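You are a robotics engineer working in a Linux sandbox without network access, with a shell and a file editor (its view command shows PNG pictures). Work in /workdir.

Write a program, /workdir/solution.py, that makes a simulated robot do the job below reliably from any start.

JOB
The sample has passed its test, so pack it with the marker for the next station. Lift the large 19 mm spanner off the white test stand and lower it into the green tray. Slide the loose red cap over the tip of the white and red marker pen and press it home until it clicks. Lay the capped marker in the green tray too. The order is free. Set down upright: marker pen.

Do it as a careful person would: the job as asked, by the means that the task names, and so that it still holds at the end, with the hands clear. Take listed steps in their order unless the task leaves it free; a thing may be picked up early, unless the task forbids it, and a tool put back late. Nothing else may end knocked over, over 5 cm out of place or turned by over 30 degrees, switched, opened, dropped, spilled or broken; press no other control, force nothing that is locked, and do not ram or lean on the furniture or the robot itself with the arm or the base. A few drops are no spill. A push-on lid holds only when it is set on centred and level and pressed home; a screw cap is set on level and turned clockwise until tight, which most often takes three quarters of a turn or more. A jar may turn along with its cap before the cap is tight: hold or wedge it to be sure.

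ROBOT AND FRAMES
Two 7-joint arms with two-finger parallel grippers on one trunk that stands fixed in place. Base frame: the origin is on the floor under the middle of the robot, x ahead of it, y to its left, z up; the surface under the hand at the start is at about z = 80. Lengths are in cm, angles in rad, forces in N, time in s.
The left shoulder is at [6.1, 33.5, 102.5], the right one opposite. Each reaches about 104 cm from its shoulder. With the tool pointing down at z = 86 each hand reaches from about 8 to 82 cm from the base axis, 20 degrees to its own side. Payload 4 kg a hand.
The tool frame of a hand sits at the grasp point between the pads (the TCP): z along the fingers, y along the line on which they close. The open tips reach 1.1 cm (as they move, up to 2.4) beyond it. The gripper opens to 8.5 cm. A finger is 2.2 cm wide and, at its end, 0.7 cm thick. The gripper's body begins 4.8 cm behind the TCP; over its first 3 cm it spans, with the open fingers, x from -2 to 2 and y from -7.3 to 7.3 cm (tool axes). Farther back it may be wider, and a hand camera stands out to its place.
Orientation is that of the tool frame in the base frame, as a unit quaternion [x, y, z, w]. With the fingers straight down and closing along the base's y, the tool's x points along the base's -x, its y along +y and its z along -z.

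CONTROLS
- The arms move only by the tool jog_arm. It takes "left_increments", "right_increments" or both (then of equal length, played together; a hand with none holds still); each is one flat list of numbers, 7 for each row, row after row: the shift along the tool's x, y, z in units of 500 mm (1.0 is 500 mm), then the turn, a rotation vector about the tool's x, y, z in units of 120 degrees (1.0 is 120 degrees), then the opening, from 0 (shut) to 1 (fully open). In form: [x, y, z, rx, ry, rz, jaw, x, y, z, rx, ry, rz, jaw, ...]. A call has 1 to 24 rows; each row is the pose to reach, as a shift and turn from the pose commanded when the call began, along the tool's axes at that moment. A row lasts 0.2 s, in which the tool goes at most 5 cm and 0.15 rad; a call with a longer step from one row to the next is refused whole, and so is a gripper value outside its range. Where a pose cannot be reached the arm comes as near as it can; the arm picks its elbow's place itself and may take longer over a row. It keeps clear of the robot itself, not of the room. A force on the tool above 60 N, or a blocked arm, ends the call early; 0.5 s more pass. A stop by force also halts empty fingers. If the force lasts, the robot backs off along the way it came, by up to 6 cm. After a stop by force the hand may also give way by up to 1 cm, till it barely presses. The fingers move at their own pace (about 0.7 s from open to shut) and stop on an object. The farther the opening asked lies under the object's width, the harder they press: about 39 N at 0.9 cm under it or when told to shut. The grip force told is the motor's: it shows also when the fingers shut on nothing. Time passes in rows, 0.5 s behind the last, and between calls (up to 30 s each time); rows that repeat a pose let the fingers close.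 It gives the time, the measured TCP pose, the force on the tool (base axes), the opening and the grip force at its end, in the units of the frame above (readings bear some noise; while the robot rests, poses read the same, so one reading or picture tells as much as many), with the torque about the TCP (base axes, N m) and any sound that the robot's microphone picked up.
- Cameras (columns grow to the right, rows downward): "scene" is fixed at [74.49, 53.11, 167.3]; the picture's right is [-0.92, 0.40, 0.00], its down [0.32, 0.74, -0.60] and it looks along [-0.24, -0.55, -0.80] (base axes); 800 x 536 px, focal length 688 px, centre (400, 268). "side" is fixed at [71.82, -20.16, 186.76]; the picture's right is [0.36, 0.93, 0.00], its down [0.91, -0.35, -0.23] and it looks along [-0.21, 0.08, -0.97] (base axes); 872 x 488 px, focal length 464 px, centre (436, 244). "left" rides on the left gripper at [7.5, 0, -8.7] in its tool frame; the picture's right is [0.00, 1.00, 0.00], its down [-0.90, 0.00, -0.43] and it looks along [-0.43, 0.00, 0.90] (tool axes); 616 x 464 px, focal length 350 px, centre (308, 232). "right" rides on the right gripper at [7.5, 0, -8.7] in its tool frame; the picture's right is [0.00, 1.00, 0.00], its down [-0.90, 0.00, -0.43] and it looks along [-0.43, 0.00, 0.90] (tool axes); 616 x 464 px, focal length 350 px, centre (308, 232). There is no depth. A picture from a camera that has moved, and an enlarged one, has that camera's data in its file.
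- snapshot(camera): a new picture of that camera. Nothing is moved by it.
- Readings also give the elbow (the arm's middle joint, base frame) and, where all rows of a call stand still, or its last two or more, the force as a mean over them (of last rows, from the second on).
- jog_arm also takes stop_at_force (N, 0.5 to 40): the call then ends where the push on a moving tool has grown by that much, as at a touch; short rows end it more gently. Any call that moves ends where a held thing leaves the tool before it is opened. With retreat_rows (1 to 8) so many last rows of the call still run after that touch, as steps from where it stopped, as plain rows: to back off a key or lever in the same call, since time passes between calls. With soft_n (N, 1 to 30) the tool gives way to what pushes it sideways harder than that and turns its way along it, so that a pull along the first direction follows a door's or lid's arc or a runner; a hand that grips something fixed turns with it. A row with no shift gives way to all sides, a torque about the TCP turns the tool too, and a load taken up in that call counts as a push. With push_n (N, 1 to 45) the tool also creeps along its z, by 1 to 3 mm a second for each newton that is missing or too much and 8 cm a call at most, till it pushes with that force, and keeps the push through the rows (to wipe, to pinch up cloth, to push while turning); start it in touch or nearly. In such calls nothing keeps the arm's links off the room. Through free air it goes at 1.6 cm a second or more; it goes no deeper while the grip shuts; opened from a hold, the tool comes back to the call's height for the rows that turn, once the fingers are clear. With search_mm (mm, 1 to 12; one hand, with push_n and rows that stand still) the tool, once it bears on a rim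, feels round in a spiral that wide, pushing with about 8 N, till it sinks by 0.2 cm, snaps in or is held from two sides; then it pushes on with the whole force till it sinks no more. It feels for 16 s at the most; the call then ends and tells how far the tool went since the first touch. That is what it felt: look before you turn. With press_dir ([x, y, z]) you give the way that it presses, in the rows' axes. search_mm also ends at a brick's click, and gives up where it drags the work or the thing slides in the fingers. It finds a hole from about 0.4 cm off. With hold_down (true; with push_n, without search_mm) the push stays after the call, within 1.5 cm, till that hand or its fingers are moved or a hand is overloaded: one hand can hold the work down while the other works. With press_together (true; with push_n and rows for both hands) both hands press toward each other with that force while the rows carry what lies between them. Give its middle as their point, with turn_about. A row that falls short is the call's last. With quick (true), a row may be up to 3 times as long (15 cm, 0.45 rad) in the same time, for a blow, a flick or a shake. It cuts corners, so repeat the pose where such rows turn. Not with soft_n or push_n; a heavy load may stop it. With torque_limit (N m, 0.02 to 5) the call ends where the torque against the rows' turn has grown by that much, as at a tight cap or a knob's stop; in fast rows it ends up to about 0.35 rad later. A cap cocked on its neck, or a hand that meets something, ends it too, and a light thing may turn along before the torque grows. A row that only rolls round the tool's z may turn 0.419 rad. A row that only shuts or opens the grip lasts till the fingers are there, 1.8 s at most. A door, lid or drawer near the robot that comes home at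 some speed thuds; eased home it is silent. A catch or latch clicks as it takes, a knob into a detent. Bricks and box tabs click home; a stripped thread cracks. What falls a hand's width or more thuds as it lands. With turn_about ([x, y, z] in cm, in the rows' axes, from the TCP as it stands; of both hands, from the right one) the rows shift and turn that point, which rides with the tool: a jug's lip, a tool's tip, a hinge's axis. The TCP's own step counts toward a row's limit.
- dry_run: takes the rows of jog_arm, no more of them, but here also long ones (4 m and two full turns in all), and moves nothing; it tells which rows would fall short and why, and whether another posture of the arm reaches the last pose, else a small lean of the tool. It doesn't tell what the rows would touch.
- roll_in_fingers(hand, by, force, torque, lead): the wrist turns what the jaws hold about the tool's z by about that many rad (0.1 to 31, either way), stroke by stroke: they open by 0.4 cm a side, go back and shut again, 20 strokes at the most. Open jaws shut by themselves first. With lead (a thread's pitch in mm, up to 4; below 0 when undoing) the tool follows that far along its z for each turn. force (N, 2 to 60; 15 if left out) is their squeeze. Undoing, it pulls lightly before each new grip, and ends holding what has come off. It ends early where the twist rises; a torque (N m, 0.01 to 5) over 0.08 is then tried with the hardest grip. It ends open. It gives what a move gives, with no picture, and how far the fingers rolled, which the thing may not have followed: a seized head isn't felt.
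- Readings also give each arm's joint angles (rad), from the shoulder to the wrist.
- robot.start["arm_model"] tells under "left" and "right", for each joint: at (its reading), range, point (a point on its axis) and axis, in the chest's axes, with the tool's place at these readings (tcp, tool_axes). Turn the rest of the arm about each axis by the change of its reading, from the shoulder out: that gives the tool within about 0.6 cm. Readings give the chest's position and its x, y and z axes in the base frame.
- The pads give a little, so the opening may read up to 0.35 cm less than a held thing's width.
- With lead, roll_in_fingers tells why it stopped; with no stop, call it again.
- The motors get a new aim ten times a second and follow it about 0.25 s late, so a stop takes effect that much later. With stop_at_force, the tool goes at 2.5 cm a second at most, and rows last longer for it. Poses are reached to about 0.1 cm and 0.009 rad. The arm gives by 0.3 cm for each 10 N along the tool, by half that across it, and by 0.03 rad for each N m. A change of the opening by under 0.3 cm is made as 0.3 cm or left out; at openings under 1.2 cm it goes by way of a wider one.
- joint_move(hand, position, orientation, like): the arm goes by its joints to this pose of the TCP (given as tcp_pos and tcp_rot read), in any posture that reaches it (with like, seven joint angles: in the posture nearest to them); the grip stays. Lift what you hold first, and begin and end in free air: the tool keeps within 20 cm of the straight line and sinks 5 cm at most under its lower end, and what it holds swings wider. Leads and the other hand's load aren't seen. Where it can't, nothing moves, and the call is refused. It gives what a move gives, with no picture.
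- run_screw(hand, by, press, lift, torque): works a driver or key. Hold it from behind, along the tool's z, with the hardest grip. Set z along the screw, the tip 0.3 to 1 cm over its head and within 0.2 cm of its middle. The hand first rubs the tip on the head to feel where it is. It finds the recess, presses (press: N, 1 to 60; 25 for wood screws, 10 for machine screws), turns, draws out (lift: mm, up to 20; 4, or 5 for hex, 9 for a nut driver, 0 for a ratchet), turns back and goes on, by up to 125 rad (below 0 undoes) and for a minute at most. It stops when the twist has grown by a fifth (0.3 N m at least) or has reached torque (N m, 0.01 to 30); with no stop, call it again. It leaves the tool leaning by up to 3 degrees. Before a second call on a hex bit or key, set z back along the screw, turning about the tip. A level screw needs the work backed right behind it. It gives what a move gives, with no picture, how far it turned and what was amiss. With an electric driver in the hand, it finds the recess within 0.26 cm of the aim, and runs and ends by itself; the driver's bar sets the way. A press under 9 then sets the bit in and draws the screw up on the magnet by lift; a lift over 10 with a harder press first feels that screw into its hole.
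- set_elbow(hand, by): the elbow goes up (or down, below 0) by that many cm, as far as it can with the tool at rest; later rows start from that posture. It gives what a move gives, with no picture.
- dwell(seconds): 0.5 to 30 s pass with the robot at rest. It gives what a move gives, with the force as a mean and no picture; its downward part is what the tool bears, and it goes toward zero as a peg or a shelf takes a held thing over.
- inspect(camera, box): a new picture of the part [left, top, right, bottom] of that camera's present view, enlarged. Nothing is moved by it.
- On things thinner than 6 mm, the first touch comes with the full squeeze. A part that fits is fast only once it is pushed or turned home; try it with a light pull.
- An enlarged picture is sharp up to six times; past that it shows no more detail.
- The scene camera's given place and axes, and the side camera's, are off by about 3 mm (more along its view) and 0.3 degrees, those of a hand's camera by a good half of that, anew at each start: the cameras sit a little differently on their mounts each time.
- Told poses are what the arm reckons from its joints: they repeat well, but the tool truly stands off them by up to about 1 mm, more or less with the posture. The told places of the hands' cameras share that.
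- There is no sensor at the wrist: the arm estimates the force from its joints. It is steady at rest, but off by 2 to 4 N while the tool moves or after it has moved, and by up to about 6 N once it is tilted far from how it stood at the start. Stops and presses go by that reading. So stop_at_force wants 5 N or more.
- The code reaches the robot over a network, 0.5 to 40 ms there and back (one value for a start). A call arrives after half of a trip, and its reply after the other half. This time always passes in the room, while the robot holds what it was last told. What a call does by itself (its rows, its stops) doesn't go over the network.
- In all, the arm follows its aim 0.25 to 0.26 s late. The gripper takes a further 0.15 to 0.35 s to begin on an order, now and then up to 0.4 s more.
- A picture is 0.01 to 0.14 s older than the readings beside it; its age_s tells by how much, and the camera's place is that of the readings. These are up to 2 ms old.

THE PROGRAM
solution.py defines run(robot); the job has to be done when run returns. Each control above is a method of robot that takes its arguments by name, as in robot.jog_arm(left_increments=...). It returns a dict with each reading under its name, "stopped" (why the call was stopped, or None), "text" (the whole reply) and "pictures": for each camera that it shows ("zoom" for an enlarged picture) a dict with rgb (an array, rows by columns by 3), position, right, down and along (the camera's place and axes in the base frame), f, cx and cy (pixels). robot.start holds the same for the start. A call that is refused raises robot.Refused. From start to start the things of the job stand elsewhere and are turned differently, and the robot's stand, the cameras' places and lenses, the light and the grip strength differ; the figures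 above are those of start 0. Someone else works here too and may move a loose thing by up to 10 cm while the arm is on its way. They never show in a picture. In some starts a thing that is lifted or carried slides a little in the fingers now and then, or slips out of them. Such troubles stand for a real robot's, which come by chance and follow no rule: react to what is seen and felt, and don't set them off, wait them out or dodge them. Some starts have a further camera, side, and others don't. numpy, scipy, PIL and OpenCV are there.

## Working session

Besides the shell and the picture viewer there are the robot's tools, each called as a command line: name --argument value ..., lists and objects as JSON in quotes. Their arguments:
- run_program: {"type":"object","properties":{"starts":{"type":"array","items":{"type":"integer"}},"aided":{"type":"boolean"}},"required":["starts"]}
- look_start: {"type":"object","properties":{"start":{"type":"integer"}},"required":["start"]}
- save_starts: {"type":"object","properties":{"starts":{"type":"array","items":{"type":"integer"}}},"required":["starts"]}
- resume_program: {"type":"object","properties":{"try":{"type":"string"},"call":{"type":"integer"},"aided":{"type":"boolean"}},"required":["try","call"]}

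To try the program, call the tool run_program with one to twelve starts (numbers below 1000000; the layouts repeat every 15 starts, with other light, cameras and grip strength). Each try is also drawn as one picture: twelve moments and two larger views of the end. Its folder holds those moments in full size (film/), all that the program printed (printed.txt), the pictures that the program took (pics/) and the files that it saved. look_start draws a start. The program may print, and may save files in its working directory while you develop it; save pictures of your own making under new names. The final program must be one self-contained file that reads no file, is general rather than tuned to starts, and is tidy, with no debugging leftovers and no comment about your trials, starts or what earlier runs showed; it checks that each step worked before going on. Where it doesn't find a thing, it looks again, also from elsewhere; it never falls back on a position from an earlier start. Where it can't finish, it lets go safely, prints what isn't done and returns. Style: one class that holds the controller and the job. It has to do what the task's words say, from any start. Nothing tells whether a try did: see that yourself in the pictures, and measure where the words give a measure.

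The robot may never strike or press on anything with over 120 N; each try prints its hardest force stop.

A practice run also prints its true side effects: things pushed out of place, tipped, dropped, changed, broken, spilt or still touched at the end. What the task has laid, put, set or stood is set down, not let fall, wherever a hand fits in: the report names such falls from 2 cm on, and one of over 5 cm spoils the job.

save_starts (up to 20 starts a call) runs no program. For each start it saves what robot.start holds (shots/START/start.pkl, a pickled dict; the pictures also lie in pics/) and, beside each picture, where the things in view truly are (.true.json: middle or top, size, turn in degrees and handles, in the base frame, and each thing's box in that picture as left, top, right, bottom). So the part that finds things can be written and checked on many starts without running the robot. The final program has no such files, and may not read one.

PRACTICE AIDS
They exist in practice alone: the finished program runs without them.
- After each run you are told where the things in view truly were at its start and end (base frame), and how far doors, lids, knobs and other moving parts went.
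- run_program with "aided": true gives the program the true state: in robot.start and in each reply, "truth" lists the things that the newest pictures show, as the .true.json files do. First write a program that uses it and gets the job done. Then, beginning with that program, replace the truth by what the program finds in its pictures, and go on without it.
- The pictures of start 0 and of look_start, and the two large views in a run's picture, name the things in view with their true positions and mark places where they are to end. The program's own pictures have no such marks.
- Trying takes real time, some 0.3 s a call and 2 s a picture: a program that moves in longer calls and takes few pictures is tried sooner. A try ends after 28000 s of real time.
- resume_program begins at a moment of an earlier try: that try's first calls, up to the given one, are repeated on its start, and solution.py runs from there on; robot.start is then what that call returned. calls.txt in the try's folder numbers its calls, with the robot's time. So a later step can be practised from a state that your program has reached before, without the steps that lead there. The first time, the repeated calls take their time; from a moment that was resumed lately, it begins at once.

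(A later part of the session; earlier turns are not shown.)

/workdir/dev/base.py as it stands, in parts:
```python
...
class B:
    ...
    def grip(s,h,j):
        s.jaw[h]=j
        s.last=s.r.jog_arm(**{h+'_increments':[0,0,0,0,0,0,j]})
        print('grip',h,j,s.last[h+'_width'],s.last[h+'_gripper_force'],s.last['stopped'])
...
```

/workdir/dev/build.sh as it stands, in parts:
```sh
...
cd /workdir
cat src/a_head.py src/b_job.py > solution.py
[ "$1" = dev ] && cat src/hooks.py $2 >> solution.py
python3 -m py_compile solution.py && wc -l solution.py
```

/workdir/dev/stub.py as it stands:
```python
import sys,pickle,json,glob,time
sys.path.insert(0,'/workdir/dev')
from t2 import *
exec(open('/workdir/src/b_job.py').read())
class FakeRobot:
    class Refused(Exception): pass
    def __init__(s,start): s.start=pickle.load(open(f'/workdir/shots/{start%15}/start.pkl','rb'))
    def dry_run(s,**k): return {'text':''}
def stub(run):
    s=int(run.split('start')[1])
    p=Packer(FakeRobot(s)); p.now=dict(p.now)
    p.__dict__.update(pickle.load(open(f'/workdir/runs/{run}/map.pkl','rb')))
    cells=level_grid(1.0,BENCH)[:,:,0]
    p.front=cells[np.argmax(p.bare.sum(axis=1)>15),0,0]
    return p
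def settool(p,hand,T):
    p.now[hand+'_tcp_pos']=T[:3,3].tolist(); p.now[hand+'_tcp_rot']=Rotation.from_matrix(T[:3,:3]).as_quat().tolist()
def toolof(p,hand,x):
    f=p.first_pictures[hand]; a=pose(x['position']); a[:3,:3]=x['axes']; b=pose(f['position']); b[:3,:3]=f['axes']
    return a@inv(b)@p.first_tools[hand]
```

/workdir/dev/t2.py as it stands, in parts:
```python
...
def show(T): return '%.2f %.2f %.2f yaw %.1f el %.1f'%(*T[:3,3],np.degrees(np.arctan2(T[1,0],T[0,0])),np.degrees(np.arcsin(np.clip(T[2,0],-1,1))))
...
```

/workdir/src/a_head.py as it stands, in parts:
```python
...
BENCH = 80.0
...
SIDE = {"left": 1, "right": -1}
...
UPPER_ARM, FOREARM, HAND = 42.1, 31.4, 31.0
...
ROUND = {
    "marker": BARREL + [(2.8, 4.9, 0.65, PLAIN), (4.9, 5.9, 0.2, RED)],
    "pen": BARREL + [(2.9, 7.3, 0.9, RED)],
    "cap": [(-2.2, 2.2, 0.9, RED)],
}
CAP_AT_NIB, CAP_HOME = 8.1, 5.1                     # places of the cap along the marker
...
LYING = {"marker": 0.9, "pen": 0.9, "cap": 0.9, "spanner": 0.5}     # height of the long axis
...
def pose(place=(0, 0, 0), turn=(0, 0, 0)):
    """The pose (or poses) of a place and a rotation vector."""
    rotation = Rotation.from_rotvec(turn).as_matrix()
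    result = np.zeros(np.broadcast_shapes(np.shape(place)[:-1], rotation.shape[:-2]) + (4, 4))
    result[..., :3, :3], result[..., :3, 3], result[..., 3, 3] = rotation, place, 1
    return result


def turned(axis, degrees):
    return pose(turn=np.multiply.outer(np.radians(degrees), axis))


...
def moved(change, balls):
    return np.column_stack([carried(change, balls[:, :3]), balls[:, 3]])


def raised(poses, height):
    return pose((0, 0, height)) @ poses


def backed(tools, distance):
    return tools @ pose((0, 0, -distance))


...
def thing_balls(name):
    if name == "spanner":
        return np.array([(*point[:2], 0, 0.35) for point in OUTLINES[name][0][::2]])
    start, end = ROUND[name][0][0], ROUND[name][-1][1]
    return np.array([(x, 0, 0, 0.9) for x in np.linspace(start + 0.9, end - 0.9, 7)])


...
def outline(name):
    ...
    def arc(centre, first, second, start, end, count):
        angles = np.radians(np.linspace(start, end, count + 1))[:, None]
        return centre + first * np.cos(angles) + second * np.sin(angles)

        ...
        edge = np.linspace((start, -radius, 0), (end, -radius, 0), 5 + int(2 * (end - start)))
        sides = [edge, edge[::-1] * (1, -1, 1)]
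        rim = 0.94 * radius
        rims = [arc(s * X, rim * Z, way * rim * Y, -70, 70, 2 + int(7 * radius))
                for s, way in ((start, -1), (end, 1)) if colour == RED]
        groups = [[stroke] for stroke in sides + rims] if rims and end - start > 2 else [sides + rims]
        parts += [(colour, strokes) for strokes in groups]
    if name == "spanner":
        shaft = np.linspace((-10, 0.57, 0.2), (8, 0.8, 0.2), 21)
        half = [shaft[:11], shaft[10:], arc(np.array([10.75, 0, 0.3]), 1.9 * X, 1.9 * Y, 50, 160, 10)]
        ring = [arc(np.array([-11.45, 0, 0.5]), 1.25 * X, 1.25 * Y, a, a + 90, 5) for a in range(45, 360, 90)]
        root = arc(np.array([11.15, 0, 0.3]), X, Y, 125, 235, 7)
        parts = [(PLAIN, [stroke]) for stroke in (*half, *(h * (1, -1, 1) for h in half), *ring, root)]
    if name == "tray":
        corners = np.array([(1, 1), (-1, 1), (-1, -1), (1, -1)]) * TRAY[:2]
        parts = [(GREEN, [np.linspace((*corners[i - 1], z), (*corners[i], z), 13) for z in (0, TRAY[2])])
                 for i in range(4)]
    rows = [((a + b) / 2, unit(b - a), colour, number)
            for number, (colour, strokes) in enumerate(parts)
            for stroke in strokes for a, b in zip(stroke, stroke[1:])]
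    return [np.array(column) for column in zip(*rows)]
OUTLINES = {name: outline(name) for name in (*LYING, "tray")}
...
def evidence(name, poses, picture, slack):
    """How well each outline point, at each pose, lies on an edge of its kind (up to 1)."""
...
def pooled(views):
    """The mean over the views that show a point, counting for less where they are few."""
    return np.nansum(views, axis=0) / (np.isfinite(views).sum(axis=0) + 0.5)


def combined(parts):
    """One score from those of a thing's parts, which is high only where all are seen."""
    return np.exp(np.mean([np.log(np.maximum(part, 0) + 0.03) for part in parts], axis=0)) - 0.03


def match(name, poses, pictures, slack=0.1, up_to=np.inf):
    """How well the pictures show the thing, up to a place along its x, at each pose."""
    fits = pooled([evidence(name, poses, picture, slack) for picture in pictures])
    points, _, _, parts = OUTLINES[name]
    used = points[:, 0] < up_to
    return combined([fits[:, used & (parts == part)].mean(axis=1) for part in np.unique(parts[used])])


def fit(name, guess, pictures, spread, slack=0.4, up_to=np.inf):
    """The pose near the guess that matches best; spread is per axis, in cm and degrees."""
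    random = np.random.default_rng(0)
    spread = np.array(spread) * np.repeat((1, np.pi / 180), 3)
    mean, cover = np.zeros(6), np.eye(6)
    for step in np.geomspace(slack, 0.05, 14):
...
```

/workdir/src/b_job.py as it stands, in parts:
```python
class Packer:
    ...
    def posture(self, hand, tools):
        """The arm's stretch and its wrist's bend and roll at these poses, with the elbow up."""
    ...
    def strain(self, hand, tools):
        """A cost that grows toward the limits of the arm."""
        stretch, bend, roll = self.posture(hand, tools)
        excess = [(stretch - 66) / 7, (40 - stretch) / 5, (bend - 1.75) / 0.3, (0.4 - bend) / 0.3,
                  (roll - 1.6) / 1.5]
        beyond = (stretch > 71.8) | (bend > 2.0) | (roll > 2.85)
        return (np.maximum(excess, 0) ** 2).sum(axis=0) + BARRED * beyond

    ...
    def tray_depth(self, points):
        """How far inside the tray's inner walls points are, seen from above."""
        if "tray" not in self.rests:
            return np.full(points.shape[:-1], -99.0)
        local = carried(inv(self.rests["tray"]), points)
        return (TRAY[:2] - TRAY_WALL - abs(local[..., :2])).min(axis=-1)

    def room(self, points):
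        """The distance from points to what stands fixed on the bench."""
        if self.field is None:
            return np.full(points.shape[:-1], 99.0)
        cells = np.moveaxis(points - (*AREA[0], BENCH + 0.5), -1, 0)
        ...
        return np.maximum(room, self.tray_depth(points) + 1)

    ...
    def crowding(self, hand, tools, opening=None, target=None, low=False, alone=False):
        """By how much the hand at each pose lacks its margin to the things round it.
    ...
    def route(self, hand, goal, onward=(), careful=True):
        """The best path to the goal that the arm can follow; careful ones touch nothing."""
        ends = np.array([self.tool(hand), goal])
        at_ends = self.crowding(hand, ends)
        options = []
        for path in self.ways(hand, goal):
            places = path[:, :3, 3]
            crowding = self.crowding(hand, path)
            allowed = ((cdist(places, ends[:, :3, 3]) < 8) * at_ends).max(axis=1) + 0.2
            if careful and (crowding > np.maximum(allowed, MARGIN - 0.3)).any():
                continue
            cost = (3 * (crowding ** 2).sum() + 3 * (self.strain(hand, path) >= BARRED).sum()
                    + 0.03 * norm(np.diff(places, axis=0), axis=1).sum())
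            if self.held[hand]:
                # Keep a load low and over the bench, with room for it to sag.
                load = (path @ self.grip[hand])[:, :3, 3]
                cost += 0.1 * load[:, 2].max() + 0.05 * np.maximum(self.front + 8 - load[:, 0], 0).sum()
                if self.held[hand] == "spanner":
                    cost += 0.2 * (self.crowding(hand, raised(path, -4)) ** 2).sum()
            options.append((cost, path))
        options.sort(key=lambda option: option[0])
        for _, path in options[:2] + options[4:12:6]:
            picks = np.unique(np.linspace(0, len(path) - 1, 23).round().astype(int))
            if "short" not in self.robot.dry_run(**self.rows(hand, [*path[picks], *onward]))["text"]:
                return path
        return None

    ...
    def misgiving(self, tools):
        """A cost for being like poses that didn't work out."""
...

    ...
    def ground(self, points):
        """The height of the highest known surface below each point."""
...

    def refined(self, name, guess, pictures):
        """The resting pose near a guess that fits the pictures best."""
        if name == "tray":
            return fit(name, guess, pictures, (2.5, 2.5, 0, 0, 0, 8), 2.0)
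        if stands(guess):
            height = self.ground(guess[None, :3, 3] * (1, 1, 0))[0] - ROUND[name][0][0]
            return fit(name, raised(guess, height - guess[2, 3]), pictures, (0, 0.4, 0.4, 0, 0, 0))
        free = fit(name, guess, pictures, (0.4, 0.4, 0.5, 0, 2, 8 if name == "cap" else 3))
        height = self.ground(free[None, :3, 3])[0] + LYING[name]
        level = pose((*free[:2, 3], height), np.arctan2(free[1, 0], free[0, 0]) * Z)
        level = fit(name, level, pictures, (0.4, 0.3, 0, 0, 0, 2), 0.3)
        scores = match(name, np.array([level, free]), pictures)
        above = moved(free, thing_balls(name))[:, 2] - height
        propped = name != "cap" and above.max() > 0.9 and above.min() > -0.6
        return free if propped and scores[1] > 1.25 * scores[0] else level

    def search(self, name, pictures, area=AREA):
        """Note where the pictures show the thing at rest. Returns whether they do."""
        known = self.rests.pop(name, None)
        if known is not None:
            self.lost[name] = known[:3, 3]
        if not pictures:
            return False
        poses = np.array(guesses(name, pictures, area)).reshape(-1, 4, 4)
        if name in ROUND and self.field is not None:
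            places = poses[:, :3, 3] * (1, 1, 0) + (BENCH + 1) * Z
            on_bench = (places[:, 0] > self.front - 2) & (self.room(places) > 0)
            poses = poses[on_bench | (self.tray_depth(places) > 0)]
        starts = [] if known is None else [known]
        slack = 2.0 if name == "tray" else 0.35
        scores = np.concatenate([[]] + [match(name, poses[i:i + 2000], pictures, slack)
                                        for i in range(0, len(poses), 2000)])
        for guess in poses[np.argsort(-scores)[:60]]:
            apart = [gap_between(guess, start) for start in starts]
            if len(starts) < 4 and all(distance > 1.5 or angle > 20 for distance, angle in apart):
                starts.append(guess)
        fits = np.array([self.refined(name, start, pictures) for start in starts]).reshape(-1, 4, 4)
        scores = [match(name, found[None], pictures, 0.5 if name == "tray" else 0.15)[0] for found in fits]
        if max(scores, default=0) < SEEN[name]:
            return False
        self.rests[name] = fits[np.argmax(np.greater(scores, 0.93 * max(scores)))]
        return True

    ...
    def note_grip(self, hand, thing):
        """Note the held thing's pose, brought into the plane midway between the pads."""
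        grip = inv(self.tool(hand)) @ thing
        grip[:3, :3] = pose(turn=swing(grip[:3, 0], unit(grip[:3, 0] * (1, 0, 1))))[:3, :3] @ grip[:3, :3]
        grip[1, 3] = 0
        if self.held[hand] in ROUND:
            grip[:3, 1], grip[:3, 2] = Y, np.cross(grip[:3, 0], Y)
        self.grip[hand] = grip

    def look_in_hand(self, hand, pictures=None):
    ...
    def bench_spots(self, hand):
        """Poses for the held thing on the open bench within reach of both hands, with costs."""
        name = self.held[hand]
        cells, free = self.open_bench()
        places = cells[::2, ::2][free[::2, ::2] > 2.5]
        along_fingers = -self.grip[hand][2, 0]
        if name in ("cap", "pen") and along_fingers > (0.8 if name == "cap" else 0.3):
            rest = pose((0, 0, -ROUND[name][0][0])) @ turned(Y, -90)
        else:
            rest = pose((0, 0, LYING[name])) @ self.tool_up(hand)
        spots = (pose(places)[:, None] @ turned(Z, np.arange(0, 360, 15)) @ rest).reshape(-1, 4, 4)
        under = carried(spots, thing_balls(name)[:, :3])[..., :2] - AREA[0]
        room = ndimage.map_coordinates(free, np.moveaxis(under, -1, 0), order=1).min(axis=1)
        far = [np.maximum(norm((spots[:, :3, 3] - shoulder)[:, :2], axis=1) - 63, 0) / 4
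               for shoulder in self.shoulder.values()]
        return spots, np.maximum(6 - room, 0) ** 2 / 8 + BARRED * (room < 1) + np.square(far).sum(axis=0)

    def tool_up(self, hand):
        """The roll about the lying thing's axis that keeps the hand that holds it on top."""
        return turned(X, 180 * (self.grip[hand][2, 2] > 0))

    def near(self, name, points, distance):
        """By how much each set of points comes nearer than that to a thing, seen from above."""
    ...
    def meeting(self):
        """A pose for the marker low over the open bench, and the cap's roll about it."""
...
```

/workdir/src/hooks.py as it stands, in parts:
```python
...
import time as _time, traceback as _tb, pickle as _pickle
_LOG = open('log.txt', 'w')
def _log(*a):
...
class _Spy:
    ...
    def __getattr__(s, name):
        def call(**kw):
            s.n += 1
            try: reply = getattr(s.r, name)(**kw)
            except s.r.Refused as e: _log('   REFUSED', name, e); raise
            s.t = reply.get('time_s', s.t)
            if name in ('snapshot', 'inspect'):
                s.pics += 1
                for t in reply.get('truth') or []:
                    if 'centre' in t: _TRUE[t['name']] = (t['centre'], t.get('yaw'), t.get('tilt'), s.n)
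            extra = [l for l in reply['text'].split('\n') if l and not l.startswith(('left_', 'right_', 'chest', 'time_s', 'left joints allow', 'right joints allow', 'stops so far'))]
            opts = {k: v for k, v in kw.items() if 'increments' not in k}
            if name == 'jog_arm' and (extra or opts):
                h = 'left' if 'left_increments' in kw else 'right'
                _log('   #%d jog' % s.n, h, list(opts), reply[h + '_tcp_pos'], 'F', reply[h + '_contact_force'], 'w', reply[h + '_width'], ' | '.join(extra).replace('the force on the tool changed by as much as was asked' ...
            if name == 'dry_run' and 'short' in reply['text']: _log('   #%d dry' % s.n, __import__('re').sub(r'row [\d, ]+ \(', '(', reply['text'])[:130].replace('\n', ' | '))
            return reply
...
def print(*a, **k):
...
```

```bash
cd /workdir; python3 - <<'E'
import re
def sub(f,a,b,n=1):
    s=open(f).read(); assert s.count(a)==n,(a,s.count(a)); open(f,'w').write(s.replace(a,b))
A='src/a_head.py'; B='src/b_job.py'
sub(A,'''        shaft = np.linspace((-10, 0.57, 0.2), (8, 0.8, 0.2), 21)
        half = [shaft[:11], shaft[10:], arc(np.array([10.75, 0, 0.3]), 1.9 * X, 1.9 * Y, 50, 160, 10)]
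        ring = [arc(np.array([-11.45, 0, 0.5]), 1.25 * X, 1.25 * Y, a, a + 90, 5) for a in range(45, 360, 90)]
        root = arc(np.array([11.15, 0, 0.3]), X, Y, 125, 235, 7)
''','''        shaft = np.linspace((-9.5, 0.52, 0), (7, 0.78, 0), 21)
        half = [shaft[:11], shaft[10:], arc(10.65 * X, 2 * X, 2 * Y, 55, 160, 10)]
        ring = [arc(-11.45 * X + 0.15 * Z, 1.43 * X, 1.43 * Y, a, a + 90, 5) for a in range(45, 360, 90)]
        root = arc(11.1 * X, X, Y, 115, 245, 7)
''')
sub(A,'''def combined(parts):
    """One score from those of a thing's parts, which is high only where all are seen."""
    return np.exp(np.mean([np.log(np.maximum(part, 0) + 0.03) for part in parts], axis=0)) - 0.03
''','''def combined(parts, weights=None):
    """One score from those of a thing's parts, which is high only where all are seen."""
    return np.exp(np.average(np.log(np.maximum(parts, 0) + 0.03), axis=0, weights=weights)) - 0.03
''')
sub(A,'''    """How well the pictures show the thing, up to a place along its x, at each pose."""
    fits = pooled([evidence(name, poses, picture, slack) for picture in pictures])
    points, _, _, parts = OUTLINES[name]
    used = points[:, 0] < up_to
    return combined([fits[:, used & (parts == part)].mean(axis=1) for part in np.unique(parts[used])])
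''','''    """How well the pictures show the thing, up to a place along its x, at each pose.

    Some of its parts may lie outside the pictures.
    """
    views = [evidence(name, poses, picture, slack) for picture in pictures]
    points, _, _, parts = OUTLINES[name]
    used = points[:, 0] < up_to
    members = used & (parts == np.unique(parts[used])[:, None])
    members = members / members.sum(axis=1, keepdims=True)
    in_view = members @ np.isfinite(views).any(axis=0).T + 1e-6
    return combined(members @ pooled(views).T / in_view, in_view) * np.minimum(in_view.mean(axis=0) / 0.6, 1) ** 2
''')
sub(B,'''        if self.held[hand] in ROUND:
            grip[:3, 1], grip[:3, 2] = Y, np.cross(grip[:3, 0], Y)
''','''        if self.held[hand] in ROUND:
            grip[:3, 1] = -np.copysign(Y, grip[0, 0])
            grip[:3, 2] = np.cross(grip[:3, 0], grip[:3, 1])
''')
sub(B,'''            rest = pose((0, 0, LYING[name])) @ self.tool_up(hand)''','''            rest = pose((0, 0, LYING[name]))''')
sub(B,'''    def tool_up(self, hand):
        """The roll about the lying thing's axis that keeps the hand that holds it on top."""
        return turned(X, 180 * (self.grip[hand][2, 2] > 0))

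''','')
sub(B,'''        free = fit(name, guess, pictures, (0.4, 0.4, 0.5, 0, 2, 8 if name == "cap" else 3))
        height = self.ground(free[None, :3, 3])[0] + LYING[name]
        level = pose((*free[:2, 3], height), np.arctan2(free[1, 0], free[0, 0]) * Z)
        level = fit(name, level, pictures, (0.4, 0.3, 0, 0, 0, 2), 0.3)
        scores = match(name, np.array([level, free]), pictures)
        above = moved(free, thing_balls(name))[:, 2] - height
        propped = name != "cap" and above.max() > 0.9 and above.min() > -0.6
        return free if propped and scores[1] > 1.25 * scores[0] else level
''','''        # Height and tilt can be told from two places, but not from one.
        stereo = len(pictures) > 1
        free = fit(name, guess, pictures, (0.4, 0.4, 0.5 * stereo, 0, 2 * stereo, 8 if name == "cap" else 3))
        height = self.ground(free[None, :3, 3])[0] + LYING[name]
        level = pose((*free[:2, 3], height), np.arctan2(free[1, 0], free[0, 0]) * Z)
        level = fit(name, level, pictures, (0.4, 0.3, 0, 0, 0, 2), 0.3)
        scores = match(name, np.array([level, free]), pictures)
        above = moved(free, thing_balls(name))[:, 2] - height
        propped = name != "cap" and abs(free[2, 0]) > 0.05 and above.max() > 0.9 and above.min() > -0.6
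        return free if propped and scores[1] > (1.25 if stereo else 1) * scores[0] else level
''')
sub(B,'''        if name in ROUND and self.field is not None:
            places = poses[:, :3, 3] * (1, 1, 0) + (BENCH + 1) * Z
            on_bench = (places[:, 0] > self.front - 2) & (self.room(places) > 0)
            poses = poses[on_bench | (self.tray_depth(places) > 0)]
''','''        if name != "tray" and self.field is not None:
            places = poses[:, :3, 3]
            if name in ROUND:
                places = places * (1, 1, 0) + (BENCH + 1) * Z
            on_bench = (places[:, 0] > self.front - 2) & (self.room(places) > 0)
            poses = poses[on_bench | (self.tray_depth(places) > 0)]
''')
sub(B,'''        options = []
        for (place, worth), height, heading, rise in product(places, (5, 7, 10, 14), range(30, 151, 30),
                                                             (0, 20, 35, 50)):
            markers = pose(place + height * Z) @ turned(Z, heading) @ turned(Y, -rise) @ pose(-3 * X) @ rolls
            costs = {}
            for hand, tools in (("right", markers @ marker_tool), ("left", markers @ cap_tool)):
                crossed = np.maximum(18 - SIDE[hand] * (backed(tools, HAND)[:, 1, 3] - place[1]), 0) / 8
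                costs[hand] = (self.strain(hand, tools) + (1 + tools[:, 2, 2]) ** 2 + crossed ** 2
                               + 3 * self.crowding(hand, tools, alone=True) ** 2 + self.misgiving(tools))
            total = costs["right"][:, None] + costs["left"][(steps[:, None] + steps) % len(rolls)] + pairs
            roll, apart = np.unravel_index(total.argmin(), total.shape)
            fall = height + 6 * np.sin(np.radians(rise))
            options.append((total.min() + fall / 6 - worth / 3, markers[roll], rolls[apart]))
''','''        stroke = pose(np.outer((0, 3.5, 7), X))[:, None]
        options = []
        for (place, worth), height, heading, rise in product(places, (7, 9, 12), range(60, 121, 15),
                                                             (20, 35, 45, 55)):
            markers = pose(place + height * Z) @ turned(Z, heading) @ turned(Y, -rise) @ pose(-3 * X) @ rolls
            costs = {}
            for hand, tools in (("right", markers[None] @ marker_tool), ("left", markers @ stroke @ cap_tool)):
                crossed = np.maximum(18 - SIDE[hand] * (backed(tools, HAND)[..., 1, 3] - place[1]), 0) / 8
                costs[hand] = (self.strain(hand, tools) + 2 * (1 + tools[..., 2, 2]) ** 2 + crossed ** 2
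                               + 30 * self.crowding(hand, tools, alone=True) ** 2 + self.misgiving(tools)
                               + self.crowding(hand, raised(tools, -2), alone=True) ** 2).max(axis=0)
            total = costs["right"][:, None] + costs["left"][(steps[:, None] + steps) % len(rolls)] + pairs
            roll, apart = np.unravel_index(total.argmin(), total.shape)
            options.append((total.min() + height / 6 - worth / 3, markers[roll], rolls[apart]))
''')
H='src/hooks.py'
sub(H,'''            s.t = reply.get('time_s', s.t)
''','''            s.t = reply.get('time_s', s.t)
            if name in ('jog_arm', 'joint_move', 'dry_run'):
                _pickle.dump((s.n, name, kw, {k: v for k, v in reply.items() if k not in ('pictures', 'truth')}), _CALLS); _CALLS.flush()
            if s.n > 520: raise SystemError('too many calls')
''')
sub(H,"_LOG = open('log.txt', 'w')","_LOG = open('log.txt', 'w'); _CALLS = open('calls.pkl', 'wb')")
E
dev/build.sh dev; cd dev; python3 - <<'E'
from stub import *
for run in ('014_start0','014_start2','014_start6'):
  for lean in (69.6,75,85):
    p=stub(run); p.rests.pop('cap'); p.rests.pop('marker')
    p.held={'left':'cap','right':'marker'}
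    p.grip['left']=pose((.29,0,1.97))@turned(Z,180)@turned(Y,lean); p.grip['right']=pose((0,0,1.7))@turned(Y,-5)@turned(X,180)
    p.opening={'left':0,'right':0}; p.now['left_width']=p.now['right_width']=1.8
    t=time.time(); m,r=p.meeting()
    R=m@inv(p.grip['right']); L=m@r@pose((CAP_HOME,0,0))@inv(p.grip['left'])
    print(run,show(m),'R z',R[:3,2].round(2),'x',R[:3,0].round(1),'L z',L[:3,2].round(2),'x',L[:3,0].round(1),'dot %.2f'%(R[:3,1]@L[:3,1]),np.round(p.posture('left',L),1),'%.1fs'%(time.time()-t))
E
```

```text
1304 solution.py
014_start0 56.00 -2.46 87.28 yaw 90.0 el 35.0 R z [ 0.    0.64 -0.77] x [0.  0.8 0.6] L z [-0.35 -0.77 -0.54] x [ 0.9 -0.3 -0.2] dot -0.00 [61.7  1.5  0.4] 2.0s
014_start0 56.00 -2.46 87.28 yaw 90.0 el 35.0 R z [ 0.    0.64 -0.77] x [0.  0.8 0.6] L z [-0.26 -0.79 -0.55] x [ 1.  -0.2 -0.1] dot -0.00 [58.7  1.4  0.5] 1.8s
014_start0 55.36 -2.37 87.28 yaw 75.0 el 35.0 R z [ 0.17  0.62 -0.77] x [0.2 0.7 0.6] L z [-0.3  -0.77 -0.57] x [ 0.9 -0.3 -0. ] dot -0.00 [60.5  1.4  0.6] 1.9s
014_start2 58.23 -2.13 87.28 yaw 120.0 el 35.0 R z [-0.32  0.56 -0.77] x [-0.4  0.7  0.6] L z [ 0.08 -0.84 -0.54] x [ 1.   0.2 -0.2] dot -0.00 [47.7  1.   0.6] 2.0s
014_start2 57.00 -2.46 87.28 yaw 90.0 el 35.0 R z [ 0.    0.64 -0.77] x [0.  0.8 0.6] L z [-0.26 -0.79 -0.55] x [ 1.  -0.2 -0.1] dot -0.00 [59.8  1.4  0.5] 1.8s
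014_start2 56.36 -2.37 87.28 yaw 75.0 el 35.0 R z [ 0.17  0.62 -0.77] x [0.2 0.7 0.6] L z [-0.3  -0.77 -0.57] x [ 0.9 -0.3 -0. ] dot -0.00 [61.6  1.4  0.5] 2.0s
014_start6 62.64 -16.37 87.28 yaw 105.0 el 35.0 R z [-0.17  0.62 -0.77] x [-0.2  0.7  0.6] L z [-0.14 -0.83 -0.54] x [ 1.  -0.  -0.2] dot -0.00 [62.4  1.2  0.2] 1.8s
014_start6 62.64 -16.37 87.28 yaw 105.0 el 35.0 R z [-0.17  0.62 -0.77] x [-0.2  0.7  0.6] L z [-0.05 -0.83 -0.55] x [ 1.   0.  -0.1] dot -0.00 [59.6  1.   0.3] 1.9s
014_start6 62.00 -16.46 87.28 yaw 90.0 el 35.0 R z [-0.26  0.62 -0.74] x [0.  0.8 0.6] L z [-0.08 -0.83 -0.55] x [ 1.   0.1 -0.3] dot -0.00 [61.3  1.1  0.1] 1.8s
```

run_program --starts '[0,6,9]' --aided true

```text
start 0: the program ran to its end; ended at 203 s after 114 calls; force stops 0; side effects: none; picture: runs/015_start0/film.png
truly, at the start (base frame, cm): spanner middle [78.2, -27.9, 85.6], turned -82.0 degrees; pass tray top [56.3, 21.8, 80.4], turned 8.0 degrees; marker pen middle [61.9, -6.9, 80.9], turned -90.0 degrees; bottle cap middle [65.2, -33.0, 88.8], turned -123.0 degrees; bottle cap middle [64.7, -38.0, 88.8], turned -98.0 degrees; marker cap middle [55.9, -17.0, 82.2], turned -90.0 degrees; nickel electrolyte bottle middle [65.2, -33.0, 84.7], turned -123.0 degrees; chrome electrolyte bottle middle [64.7, -38.0, 84.7], turned -98.0 degrees; pass tray middle [56.3, 21.8, 83.0], turned 8.0 degrees; water beaker middle [64.0, -43.4, 83.1], turned -138.0 degrees; test cell middle [81.3, -30.4, 97.1], slid to -0.2 (shut -0.2, open 0.4); balance knob middle [72.4, -8.3, 86.5], turned to 0.0 degrees (shut -120.0, open 120.0); stop key middle [73.7, 5.0, 87.9], slid to -0.0 (shut 0.0, open 0.2); waste beaker middle [63.5, -49.6, 83.1], turned -140.0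 degrees; rubber pad middle [77.5, -28.8, 84.5], turned -90.0 degrees; list key middle [73.5, 1.3, 87.9], slid to -0.0 (shut 0.0, open 0.2)
truly, at the end (base frame, cm): spanner middle [56.3, 22.0, 80.9], turned -25.0 degrees; pass tray top [56.3, 21.8, 80.4], turned 8.0 degrees; marker pen middle [65.2, 29.4, 86.3], turned 72.0 degrees; bottle cap middle [64.7, -38.0, 88.8], turned -98.0 degrees; marker cap middle [65.0, 29.3, 91.4], turned -82.0 degrees; bottle cap middle [65.2, -33.0, 88.8], turned -123.0 degrees; chrome electrolyte bottle middle [64.7, -38.0, 84.7], turned -98.0 degrees; water beaker middle [64.0, -43.4, 83.1], turned -138.0 degrees; nickel electrolyte bottle middle [65.2, -33.0, 84.7], turned -123.0 degrees; waste beaker middle [63.5, -49.6, 83.1], turned -140.0 degrees; pass tray middle [56.3, 21.8, 83.0], turned 8.0 degrees; anvil middle [57.8, -80.0, 112.9], slid to -0.0 (shut -3.0, open 3.5); test cell middle [81.3, -30.4, 97.1], slid to -0.2 (shut -0.2, open 0.4); handwheel middle [57.4, -80.0, 100.9], turned to -0.0 degrees (shut -1350.0, open 1560.0)
truly, parts that move: test cell slides from -2 (shut) to 4 (open) mm: -2 at the start, -2 to -2 on the way, -2 at the end; balance knob turns from -120 (shut) to 120 (open) degrees: 0 at the start, 0 to 0 on the way, 0 at the end; stop key slides from 0 (shut) to 2 (open) mm: -0 at the start, -0 to -0 on the way, -0 at the end; list key slides from 0 (shut) to 2 (open) mm: -0 at the start, -0 to -0 on the way, -0 at the end; save key slides from 0 (shut) to 2 (open) mm: -0 at the start, -0 to -0 on the way, -0 at the end; start key slides from 0 (shut) to 2 (open) mm: -0 at the start, -0 to -0 on the way, -0 at the end; mode key slides from 0 (shut) to 2 (open) mm: -0 at the start, -0 to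 -0 on the way, -0 at the end; left tilt foot turns from 0 (shut) to 95 (open) degrees: -0 at the start, -0 to -0 on the way, -0 at the end
Done.
calls 114 pictures 28 time 203.2

start 6: the program ran to its end; ended at 242 s after 136 calls; force stops 0; side effects: none; picture: runs/015_start6/film.png
truly, at the start (base frame, cm): spanner middle [83.2, -27.9, 85.6], turned -82.0 degrees; pass tray top [61.3, 13.9, 80.4], turned 68.0 degrees; marker pen middle [66.9, -6.9, 80.9], turned -90.0 degrees; bottle cap middle [70.2, -33.0, 88.8], turned -123.0 degrees; marker cap middle [60.9, -17.0, 82.2], turned -90.0 degrees; bottle cap middle [69.7, -38.0, 88.8], turned -98.0 degrees; nickel electrolyte bottle middle [70.2, -33.0, 84.7], turned -123.0 degrees; chrome electrolyte bottle middle [69.7, -38.0, 84.7], turned -98.0 degrees; water beaker middle [69.0, -43.4, 83.1], turned -138.0 degrees; waste beaker middle [68.5, -49.6, 83.1], turned -140.0 degrees; pass tray middle [61.3, 13.9, 83.0], turned 68.0 degrees; test cell middle [86.3, -30.4, 97.1], slid to -0.2 (shut -0.2, open 0.4); balance knob middle [77.4, -8.3, 86.5], turned to 0.0 degrees (shut -120.0, open 120.0); rubber pad middle [82.5, -28.8, 84.5], turned -90.0 degrees; right tilt foot middle [77.7, -9.3, 81.9], turned to -0.0 degrees (shut 0.0, open 95.0)
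truly, at the end (base frame, cm): spanner middle [61.2, 13.7, 80.9], turned 36.0 degrees; pass tray top [61.3, 13.9, 80.4], turned 68.0 degrees; marker pen middle [59.4, 25.0, 86.3], turned 29.0 degrees; marker cap middle [59.3, 25.1, 91.4], turned -127.0 degrees; bottle cap middle [69.7, -38.0, 88.8], turned -98.0 degrees; bottle cap middle [70.2, -33.0, 88.8], turned -123.0 degrees; chrome electrolyte bottle middle [69.7, -38.0, 84.7], turned -98.0 degrees; water beaker middle [69.0, -43.4, 83.1], turned -138.0 degrees; nickel electrolyte bottle middle [70.2, -33.0, 84.7], turned -123.0 degrees; waste beaker middle [68.5, -49.6, 83.1], turned -140.0 degrees; pass tray middle [61.3, 13.9, 83.0], turned 68.0 degrees
truly, parts that move: test cell slides from -2 (shut) to 4 (open) mm: -2 at the start, -2 to -2 on the way, -2 at the end; balance knob turns from -120 (shut) to 120 (open) degrees: 0 at the start, 0 to 0 on the way, 0 at the end; right tilt foot turns from 0 (shut) to 95 (open) degrees: -0 at the start, -0 to -0 on the way, -0 at the end; stop key slides from 0 (shut) to 2 (open) mm: -0 at the start, -0 to -0 on the way, -0 at the end; list key slides from 0 (shut) to 2 (open) mm: -0 at the start, -0 to -0 on the way, -0 at the end; save key slides from 0 (shut) to 2 (open) mm: -0 at the start, -0 to -0 on the way, -0 at the end; start key slides from 0 (shut) to 2 (open) mm: -0 at the start, -0 to -0 on the way, -0 at the end; mode key slides from 0 (shut) to 2 (open) mm: -0 at the start, -0 to -0 on the way, -0 at the end
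Done.
calls 136 pictures 32 time 242.3

start 9: the program ran to its end; ended at 279 s after 154 calls; force stops 0; side effects: none; picture: runs/015_start9/film.png
truly, at the start (base frame, cm): spanner middle [73.2, -27.9, 85.6], turned -82.0 degrees; pass tray top [57.5, 35.8, 80.4], turned -25.0 degrees; marker pen middle [56.9, -6.9, 80.9], turned -90.0 degrees; bottle cap middle [60.2, -33.0, 88.8], turned -123.0 degrees; bottle cap middle [59.7, -38.0, 88.8], turned -98.0 degrees; marker cap middle [50.9, -17.0, 82.2], turned -90.0 degrees; nickel electrolyte bottle middle [60.2, -33.0, 84.7], turned -123.0 degrees; chrome electrolyte bottle middle [59.7, -38.0, 84.7], turned -98.0 degrees; test cell middle [76.3, -30.4, 97.1], slid to -0.2 (shut -0.2, open 0.4); water beaker middle [59.0, -43.4, 83.1], turned -138.0 degrees; balance knob middle [67.4, -8.3, 86.5], turned to 0.0 degrees (shut -120.0, open 120.0); rubber pad middle [72.5, -28.8, 84.5], turned -90.0 degrees; stop key middle [68.7, 5.0, 87.9], slid to -0.0 (shut 0.0, open 0.2); waste beaker middle [58.5, -49.6, 83.1], turned -140.0 degrees; test head middle [82.0, -28.7, 101.9], slid to 9.0 (shut 0.0, open 10.0); right tilt foot middle [67.7, -9.3, 81.9], turned to -0.0 degrees (shut 0.0, open 95.0)
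truly, at the end (base frame, cm): spanner middle [57.3, 35.7, 80.9], turned 7.0 degrees; pass tray top [57.5, 35.8, 80.4], turned -25.0 degrees; marker pen middle [51.4, 45.5, 86.3], turned -9.0 degrees; marker cap middle [51.3, 45.6, 91.4], turned -145.0 degrees; bottle cap middle [59.7, -38.0, 88.8], turned -98.0 degrees; bottle cap middle [60.2, -33.0, 88.8], turned -123.0 degrees; chrome electrolyte bottle middle [59.7, -38.0, 84.7], turned -98.0 degrees; water beaker middle [59.0, -43.4, 83.1], turned -138.0 degrees; pass tray middle [57.5, 35.8, 83.0], turned -25.0 degrees; nickel electrolyte bottle middle [60.2, -33.0, 84.7], turned -123.0 degrees; waste beaker middle [58.5, -49.6, 83.1], turned -140.0 degrees; test cell middle [76.3, -30.4, 97.1], slid to -0.2 (shut -0.2, open 0.4); anvil middle [52.8, -80.0, 112.9], slid to -0.0 (shut -3.0, open 3.5); rubber pad middle [72.5, -28.8, 84.5], turned -90.0 degrees; handwheel middle [52.4, -80.0, 100.9], turned to -0.0 degrees (shut -1350.0, open 1560.0); test head middle [82.0, -28.7, 101.9], slid to 9.0 (shut 0.0, open 10.0)
truly, parts that move: test cell slides from -2 (shut) to 4 (open) mm: -2 at the start, -2 to -2 on the way, -2 at the end; balance knob turns from -120 (shut) to 120 (open) degrees: 0 at the start, 0 to 0 on the way, 0 at the end; stop key slides from 0 (shut) to 2 (open) mm: -0 at the start, -0 to -0 on the way, -0 at the end; test head slides from 0 (shut) to 100 (open) mm: 90 at the start, 90 to 90 on the way, 90 at the end; right tilt foot turns from 0 (shut) to 95 (open) degrees: -0 at the start, -0 to -0 on the way, -0 at the end; list key slides from 0 (shut) to 2 (open) mm: -0 at the start, -0 to -0 on the way, -0 at the end; save key slides from 0 (shut) to 2 (open) mm: -0 at the start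, -0 to -0 on the way, -0 at the end; start key slides from 0 (shut) to 2 (open) mm: -0 at the start, -0 to -0 on the way, -0 at the end
Setback: the left hand didn't get hold of the spanner.
Done.
calls 154 pictures 35 time 279.0
```

```bash
cd /workdir; cp -r src src_v2; grep -v ' dry ' runs/015_start9/log.txt | cut -c1-200 | sed -n 14,80p | grep -v "stop_at_force"; echo; grep -v ' dry ' runs/015_start6/log.txt | cut -c1-200 | sed -n 12,80p | grep -v "stop_at_force"
```

```text
#38 74s pick right marker True grip (0.46 0.00 1.68 h-0.0 e5.2) w 1.77 cpu 1.8
#38 74s meeting (55.73 -2.72 85.97 h105.0 e20.0) right z [ 0.14  0.47 -0.87] left z [-0.01 -0.92 -0.39] cpu 1.9
#41 81s look_in_hand right True grip (0.23 0.00 1.89 h0.0 e5.9) at (55.86 -2.92 85.64 h104.7 e19.2) [0.33, 0.33, 0.33] true ([55.8, -2.9, 85.9], 4.0, 70, 41) cpu 0.4
#46 86s sight_joint True [10.23  0.06 -0.26] tilt [-0.4 -0.6] L (0.18 0.00 2.11 h-180.0 e-75.1) R (0.23 0.00 1.74 h0.0 e5.4) [0.55, 0.2, 0.2, 0.09] cpu 0.7
#49 88s sight_joint True [ 9.39 -0.02  0.01] tilt [-0.4 -0.2] L (0.17 0.00 2.07 h180.0 e-75.4) R (0.27 0.00 1.73 h0.0 e5.2) [0.57, 0.2, 0.2, 0.1] cpu 0.7
   #52 jog left ['push_n', 'press_dir'] [54.94, 2.61, 87.88] F [-5.8, 14.5, 6.3] w 1.95 heard: snap
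#55 99s look_in_hand left True grip (1.38 0.00 6.89 h180.0 e-75.2) at (56.19 -4.42 85.30 h105.3 e19.7) [0.33, 0.33, 0.33] true ([56.3, -4.6, 85.4], 5.0, 70, 55) cpu 0.4
#57 103s cap_marker  cpu 4.4
#64 115s look_in_hand left True grip (1.40 0.00 6.90 h180.0 e-75.1) at (51.30 45.57 94.73 h157.8 e89.9) [0.28, 0.28, 0.28] true ([51.3, 45.5, 94.6], -9.0, 0, 64) cpu 0.6
#64 115s search tray (57.46 35.79 80.00 h154.5 e0.0) [0.28, 0.28, 0.28, 0.12] n2 true ([57.5, 35.8, 83.0], -25.0, 0, 64) cpu 0.7
#73 129s search pen (51.35 45.46 86.30 h-175.5 e90.0) [0.47, 0.47, 0.12, 0.11] n2 true ([51.4, 45.5, 86.3], -9.0, 0, 73) cpu 1.1
#73 129s put left tray=True True spanner(73.34 -27.99 85.65 h-82.0 e0.0) tray(57.46 35.79 80.00 h154.5 e0.0) pen(51.35 45.46 86.30 h-175.5 e90.0) cpu 2.9
#75 136s pick left spanner False  cpu 0.3
#80 145s search spanner (73.21 -28.14 85.65 h-82.2 e0.0) [0.32, 0.18, 0.14, 0.07] n1 true ([73.2, -27.9, 85.6], -82.0, 0, 80) cpu 1.9
#82 149s search spanner (73.27 -28.16 85.65 h-82.6 e0.0) [0.32, 0.19, 0.14, 0.12] n1 true ([73.2, -27.9, 85.6], -82.0, 0, 82) cpu 2.4
#82 149s close_in right spanner tool (72.56 -23.91 86.80 h95.3 e-14.9) z [ 0.17 -0.24 -0.96] in thing [-4.31 -0.16  1.15] crowd 0.00 cpu 4.5
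#87 158s pick right spanner True grip (-3.92 0.00 2.32 h-180.0 e15.3) w 1.59 cpu 4.8
#87 158s put right tray=True False tray(57.46 35.79 80.00 h154.5 e0.0) pen(51.35 45.46 86.30 h-175.5 e90.0) cpu 0.1
#91 164s look_in_hand right True grip (-3.81 0.00 2.57 h180.0 e17.1) at (52.06 -8.90 83.73 h-89.5 e-1.5) [0.2, 0.2, 0.2] true ([52.0, -8.7, 83.9], -90.0, 0, 91) cpu 0.4
#99 176s put right tray=False True tray(57.46 35.79 80.00 h154.5 e0.0) pen(51.35 45.46 86.30 h-175.5 e90.0) spanner(52.00 -9.00 80.50 h-90.0 e0.0) cpu 2.0
#104 186s search spanner (51.87 -8.43 80.50 h-90.5 e0.0) [0.29, 0.29, 0.11, 0.09] n1 true ([52.0, -8.8, 80.5], -90.0, 0, 104) cpu 2.5
#106 190s search spanner (51.84 -8.41 80.50 h-90.0 e0.0) [0.23, 0.11, 0.09, 0.11] n1 true ([52.0, -8.8, 80.5], -90.0, 0, 106) cpu 2.3
#106 190s close_in left spanner tool (51.84 -8.41 82.45 h-90.0 e0.0) z [-0.  0. -1.] in thing [ 0.   -0.    1.95] crowd 0.00 cpu 4.9
>> Setback: the left hand didn't get hold of the spanner.
#118 209s search spanner (48.92 -15.43 80.50 h-90.8 e0.0) [0.26, 0.22, 0.26, 0.26] n2 true ([48.9, -14.9, 80.5], -91.0, 0, 118) cpu 2.7
#123 221s search spanner (48.76 -14.58 80.50 h-91.0 e0.0) [0.26, 0.26, 0.1, 0.08] n1 true ([48.9, -14.9, 80.5], -91.0, 0, 123) cpu 2.4
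#125 226s search spanner (48.76 -14.48 80.50 h-90.8 e0.0) [0.23, 0.1, 0.09, 0.11] n1 true ([48.9, -14.9, 80.5], -91.0, 0, 125) cpu 2.5
#125 226s close_in left spanner tool (48.76 -14.48 82.45 h-90.8 e0.0) z [-0.  0. -1.] in thing [ 0.   -0.    1.95] crowd 0.00 cpu 5.0
#130 235s pick left spanner True grip (-0.01 0.00 1.95 h-0.0 e-0.0) w 1.56 cpu 5.5
#137 248s look_in_hand left True grip (0.34 0.00 1.72 h-0.0 e0.1) at (57.54 35.84 89.63 h6.7 e0.3) [0.33, 0.33, 0.33] true ([57.6, 35.9, 89.4], 7.0, 0, 137) cpu 0.5
#137 248s search tray (57.49 35.73 80.00 h154.8 e0.0) [0.29, 0.29, 0.29, 0.1] n2 true ([57.5, 35.8, 83.0], -25.0, 0, 137) cpu 0.9
#147 263s search spanner (57.22 35.82 80.90 h6.5 e0.0) [0.38, 0.38, 0.17, 0.17] n2 true ([57.3, 35.7, 80.9], 7.0, 0, 147) cpu 2.7
#147 263s put left tray=True True pen(51.35 45.46 86.30 h-175.5 e90.0) tray(57.49 35.73 80.00 h154.8 e0.0) spanner(57.22 35.82 80.90 h6.5 e0.0) cpu 4.9
#152 273s search tray (57.47 35.80 80.00 h154.6 e0.0) [0.3, 0.3, 0.27, 0.09] n1 true ([57.5, 35.8, 83.0], -25.0, 0, 152) cpu 0.4
#152 273s search pen (51.27 45.49 86.30 h-175.5 e90.0) [0.32, 0.32, 0.13, 0.14] n1 true ([51.4, 45.5, 86.3], -9.0, 0, 152) cpu 0.5
#152 273s search spanner (57.07 35.70 80.90 h6.7 e0.0) [0.38, 0.38, 0.38, 0.26] n1 true ([57.3, 35.7, 80.9], 7.0, 0, 152) cpu 2.1
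>> Done.
>> calls 154 pictures 35 time 279.0

#33 68s search marker (67.09 -7.10 80.90 h0.1 e0.0) [0.33, 0.19, 0.19, 0.06] n1 true ([66.9, -6.9, 80.9], -90.0, 90, 33) cpu 0.7
#33 68s close_in right marker tool (68.26 -7.36 82.80 h-1.3 e9.9) z [ 0.17  0.14 -0.98] in thing [ 1.16 -0.27  1.9 ] crowd 0.57 cpu 1.4
#38 76s pick right marker True grip (-1.55 0.00 1.75 h-0.0 e10.0) w 1.8 cpu 1.9
#38 76s meeting (62.64 -16.37 87.28 h105.0 e35.0) right z [-0.18  0.68 -0.71] left z [-0.14 -0.83 -0.54] cpu 2.0
#41 82s look_in_hand right True grip (-1.93 0.00 2.02 h-0.0 e11.0) at (62.60 -16.40 86.81 h104.8 e34.3) [0.37, 0.36, 0.36] true ([62.6, -16.5, 87.2], 0.0, 54, 41) cpu 0.4
#46 88s sight_joint True [10.18  0.26 -0.45] tilt [ 1.3 -1.5] L (0.18 0.00 2.19 h-180.0 e-68.7) R (-1.90 0.00 1.88 h0.0 e9.3) [0.56, 0.19, 0.19, 0.06] cpu 0.7
#49 90s sight_joint True [ 9.33 -0.01 -0.01] tilt [-1.  -0.2] L (0.20 0.00 2.22 h-180.0 e-69.5) R (-1.87 0.00 1.90 h0.0 e9.3) [0.56, 0.21, 0.21, 0.1] cpu 0.8
   #52 jog left ['push_n', 'press_dir'] [62.22, -11.75, 90.54] F [-7.5, 11.5, 9.6] w 2.05 heard: snap
#55 100s look_in_hand left True grip (2.14 0.00 6.91 h-180.0 e-69.5) at (63.26 -18.15 85.69 h104.9 e35.6) [0.34, 0.35, 0.34] true ([63.1, -18.2, 85.9], 0.0, 55, 55) cpu 0.4
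#57 105s cap_marker  cpu 4.6
#64 116s look_in_hand left True grip (2.05 0.00 7.15 h180.0 e-69.0) at (59.12 24.93 94.63 h-121.9 e89.9) [0.41, 0.41, 0.41] true ([59.2, 24.8, 94.9], 29.0, 1, 64) cpu 0.6
#64 116s search tray (61.36 13.86 80.00 h68.1 e0.0) [0.28, 0.28, 0.27, 0.27] n2 true ([61.3, 13.9, 83.0], 68.0, 0, 64) cpu 0.5
#73 130s search pen (59.42 24.91 86.30 h-126.9 e90.0) [0.36, 0.36, 0.08, 0.08] n2 true ([59.3, 25.0, 86.3], 29.0, 0, 73) cpu 1.0
#73 130s put left tray=True True spanner(83.36 -27.92 85.65 h-82.1 e0.0) tray(61.36 13.86 80.00 h68.1 e0.0) pen(59.42 24.91 86.30 h-126.9 e90.0) cpu 2.5
#75 135s pick left spanner False  cpu 0.3
#80 145s search spanner (83.37 -28.12 85.65 h-82.1 e0.0) [0.32, 0.11, 0.2, 0.06] n1 true ([83.2, -27.9, 85.6], -82.0, 0, 80) cpu 2.0
#82 149s search spanner (83.34 -28.13 85.65 h-82.1 e0.0) [0.34, 0.18, 0.12, 0.13] n1 true ([83.2, -27.9, 85.6], -82.0, 0, 82) cpu 2.2
#82 149s close_in right spanner tool (82.41 -23.99 86.90 h95.1 e-9.6) z [ 0.29 -0.13 -0.95] in thing [-4.23 -0.36  1.25] crowd 0.27 cpu 4.3
#87 158s pick right spanner True grip (-3.97 0.00 2.02 h180.0 e10.4) w 1.66 cpu 4.7
#87 158s put right tray=True False tray(61.36 13.86 80.00 h68.1 e0.0) pen(59.42 24.91 86.30 h-126.9 e90.0) cpu 0.1
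#91 163s look_in_hand right True grip (-3.86 0.00 2.33 h-180.0 e13.4) at (56.13 -14.94 83.53 h-89.1 e-2.9) [0.18, 0.18, 0.2] true ([56.0, -14.8, 83.8], -90.0, 0, 91) cpu 0.4
#99 175s put right tray=False True tray(61.36 13.86 80.00 h68.1 e0.0) pen(59.42 24.91 86.30 h-126.9 e90.0) spanner(56.00 -15.00 80.50 h-90.0 e0.0) cpu 1.8
#104 185s search spanner (56.11 -14.91 80.50 h-91.7 e0.0) [0.33, 0.33, 0.12, 0.12] n1 true ([56.2, -14.9, 80.5], -92.0, 0, 104) cpu 1.9
#106 189s search spanner (56.10 -14.97 80.50 h-91.4 e0.0) [0.29, 0.1, 0.08, 0.08] n1 true ([56.2, -14.9, 80.5], -92.0, 0, 106) cpu 2.3
#106 189s close_in left spanner tool (56.12 -14.29 82.53 h-91.4 e5.0) z [-0.   -0.09 -1.  ] in thing [-0.68  0.    2.03] crowd 0.00 cpu 4.3
#111 198s pick left spanner True grip (0.53 0.00 2.14 h0.0 e4.6) w 1.55 cpu 4.7
#118 210s look_in_hand left True grip (0.74 0.00 2.07 h0.0 e4.4) at (61.42 13.87 89.47 h36.1 e0.3) [0.28, 0.28, 0.28] true ([61.3, 13.7, 89.4], 36.0, 0, 118) cpu 0.5
#118 210s search tray (61.55 14.03 80.00 h68.2 e0.0) [0.23, 0.23, 0.11, 0.23] n2 true ([61.3, 13.9, 83.0], 68.0, 0, 118) cpu 0.8
#128 225s search spanner (61.34 13.89 80.90 h36.0 e0.0) [0.41, 0.41, 0.41, 0.13] n2 true ([61.2, 13.7, 80.9], 36.0, 0, 128) cpu 2.3
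#128 225s put left tray=True True pen(59.42 24.91 86.30 h-126.9 e90.0) tray(61.55 14.03 80.00 h68.2 e0.0) spanner(61.34 13.89 80.90 h36.0 e0.0) cpu 4.4
#134 234s search tray (61.41 13.79 80.00 h68.3 e0.0) [0.32, 0.32, 0.32, 0.32] n2 true ([61.3, 13.9, 83.0], 68.0, 0, 134) cpu 0.7
#134 234s search pen (59.38 24.96 86.30 h-126.9 e90.0) [0.38, 0.38, 0.08, 0.18] n2 true ([59.4, 25.0, 86.3], 29.0, 0, 134) cpu 1.0
#134 234s search spanner (61.26 13.68 80.90 h35.7 e0.0) [0.32, 0.32, 0.12, 0.32] n2 true ([61.2, 13.7, 80.9], 36.0, 0, 134) cpu 2.8
>> Done.
>> calls 136 pictures 32 time 242.3
```

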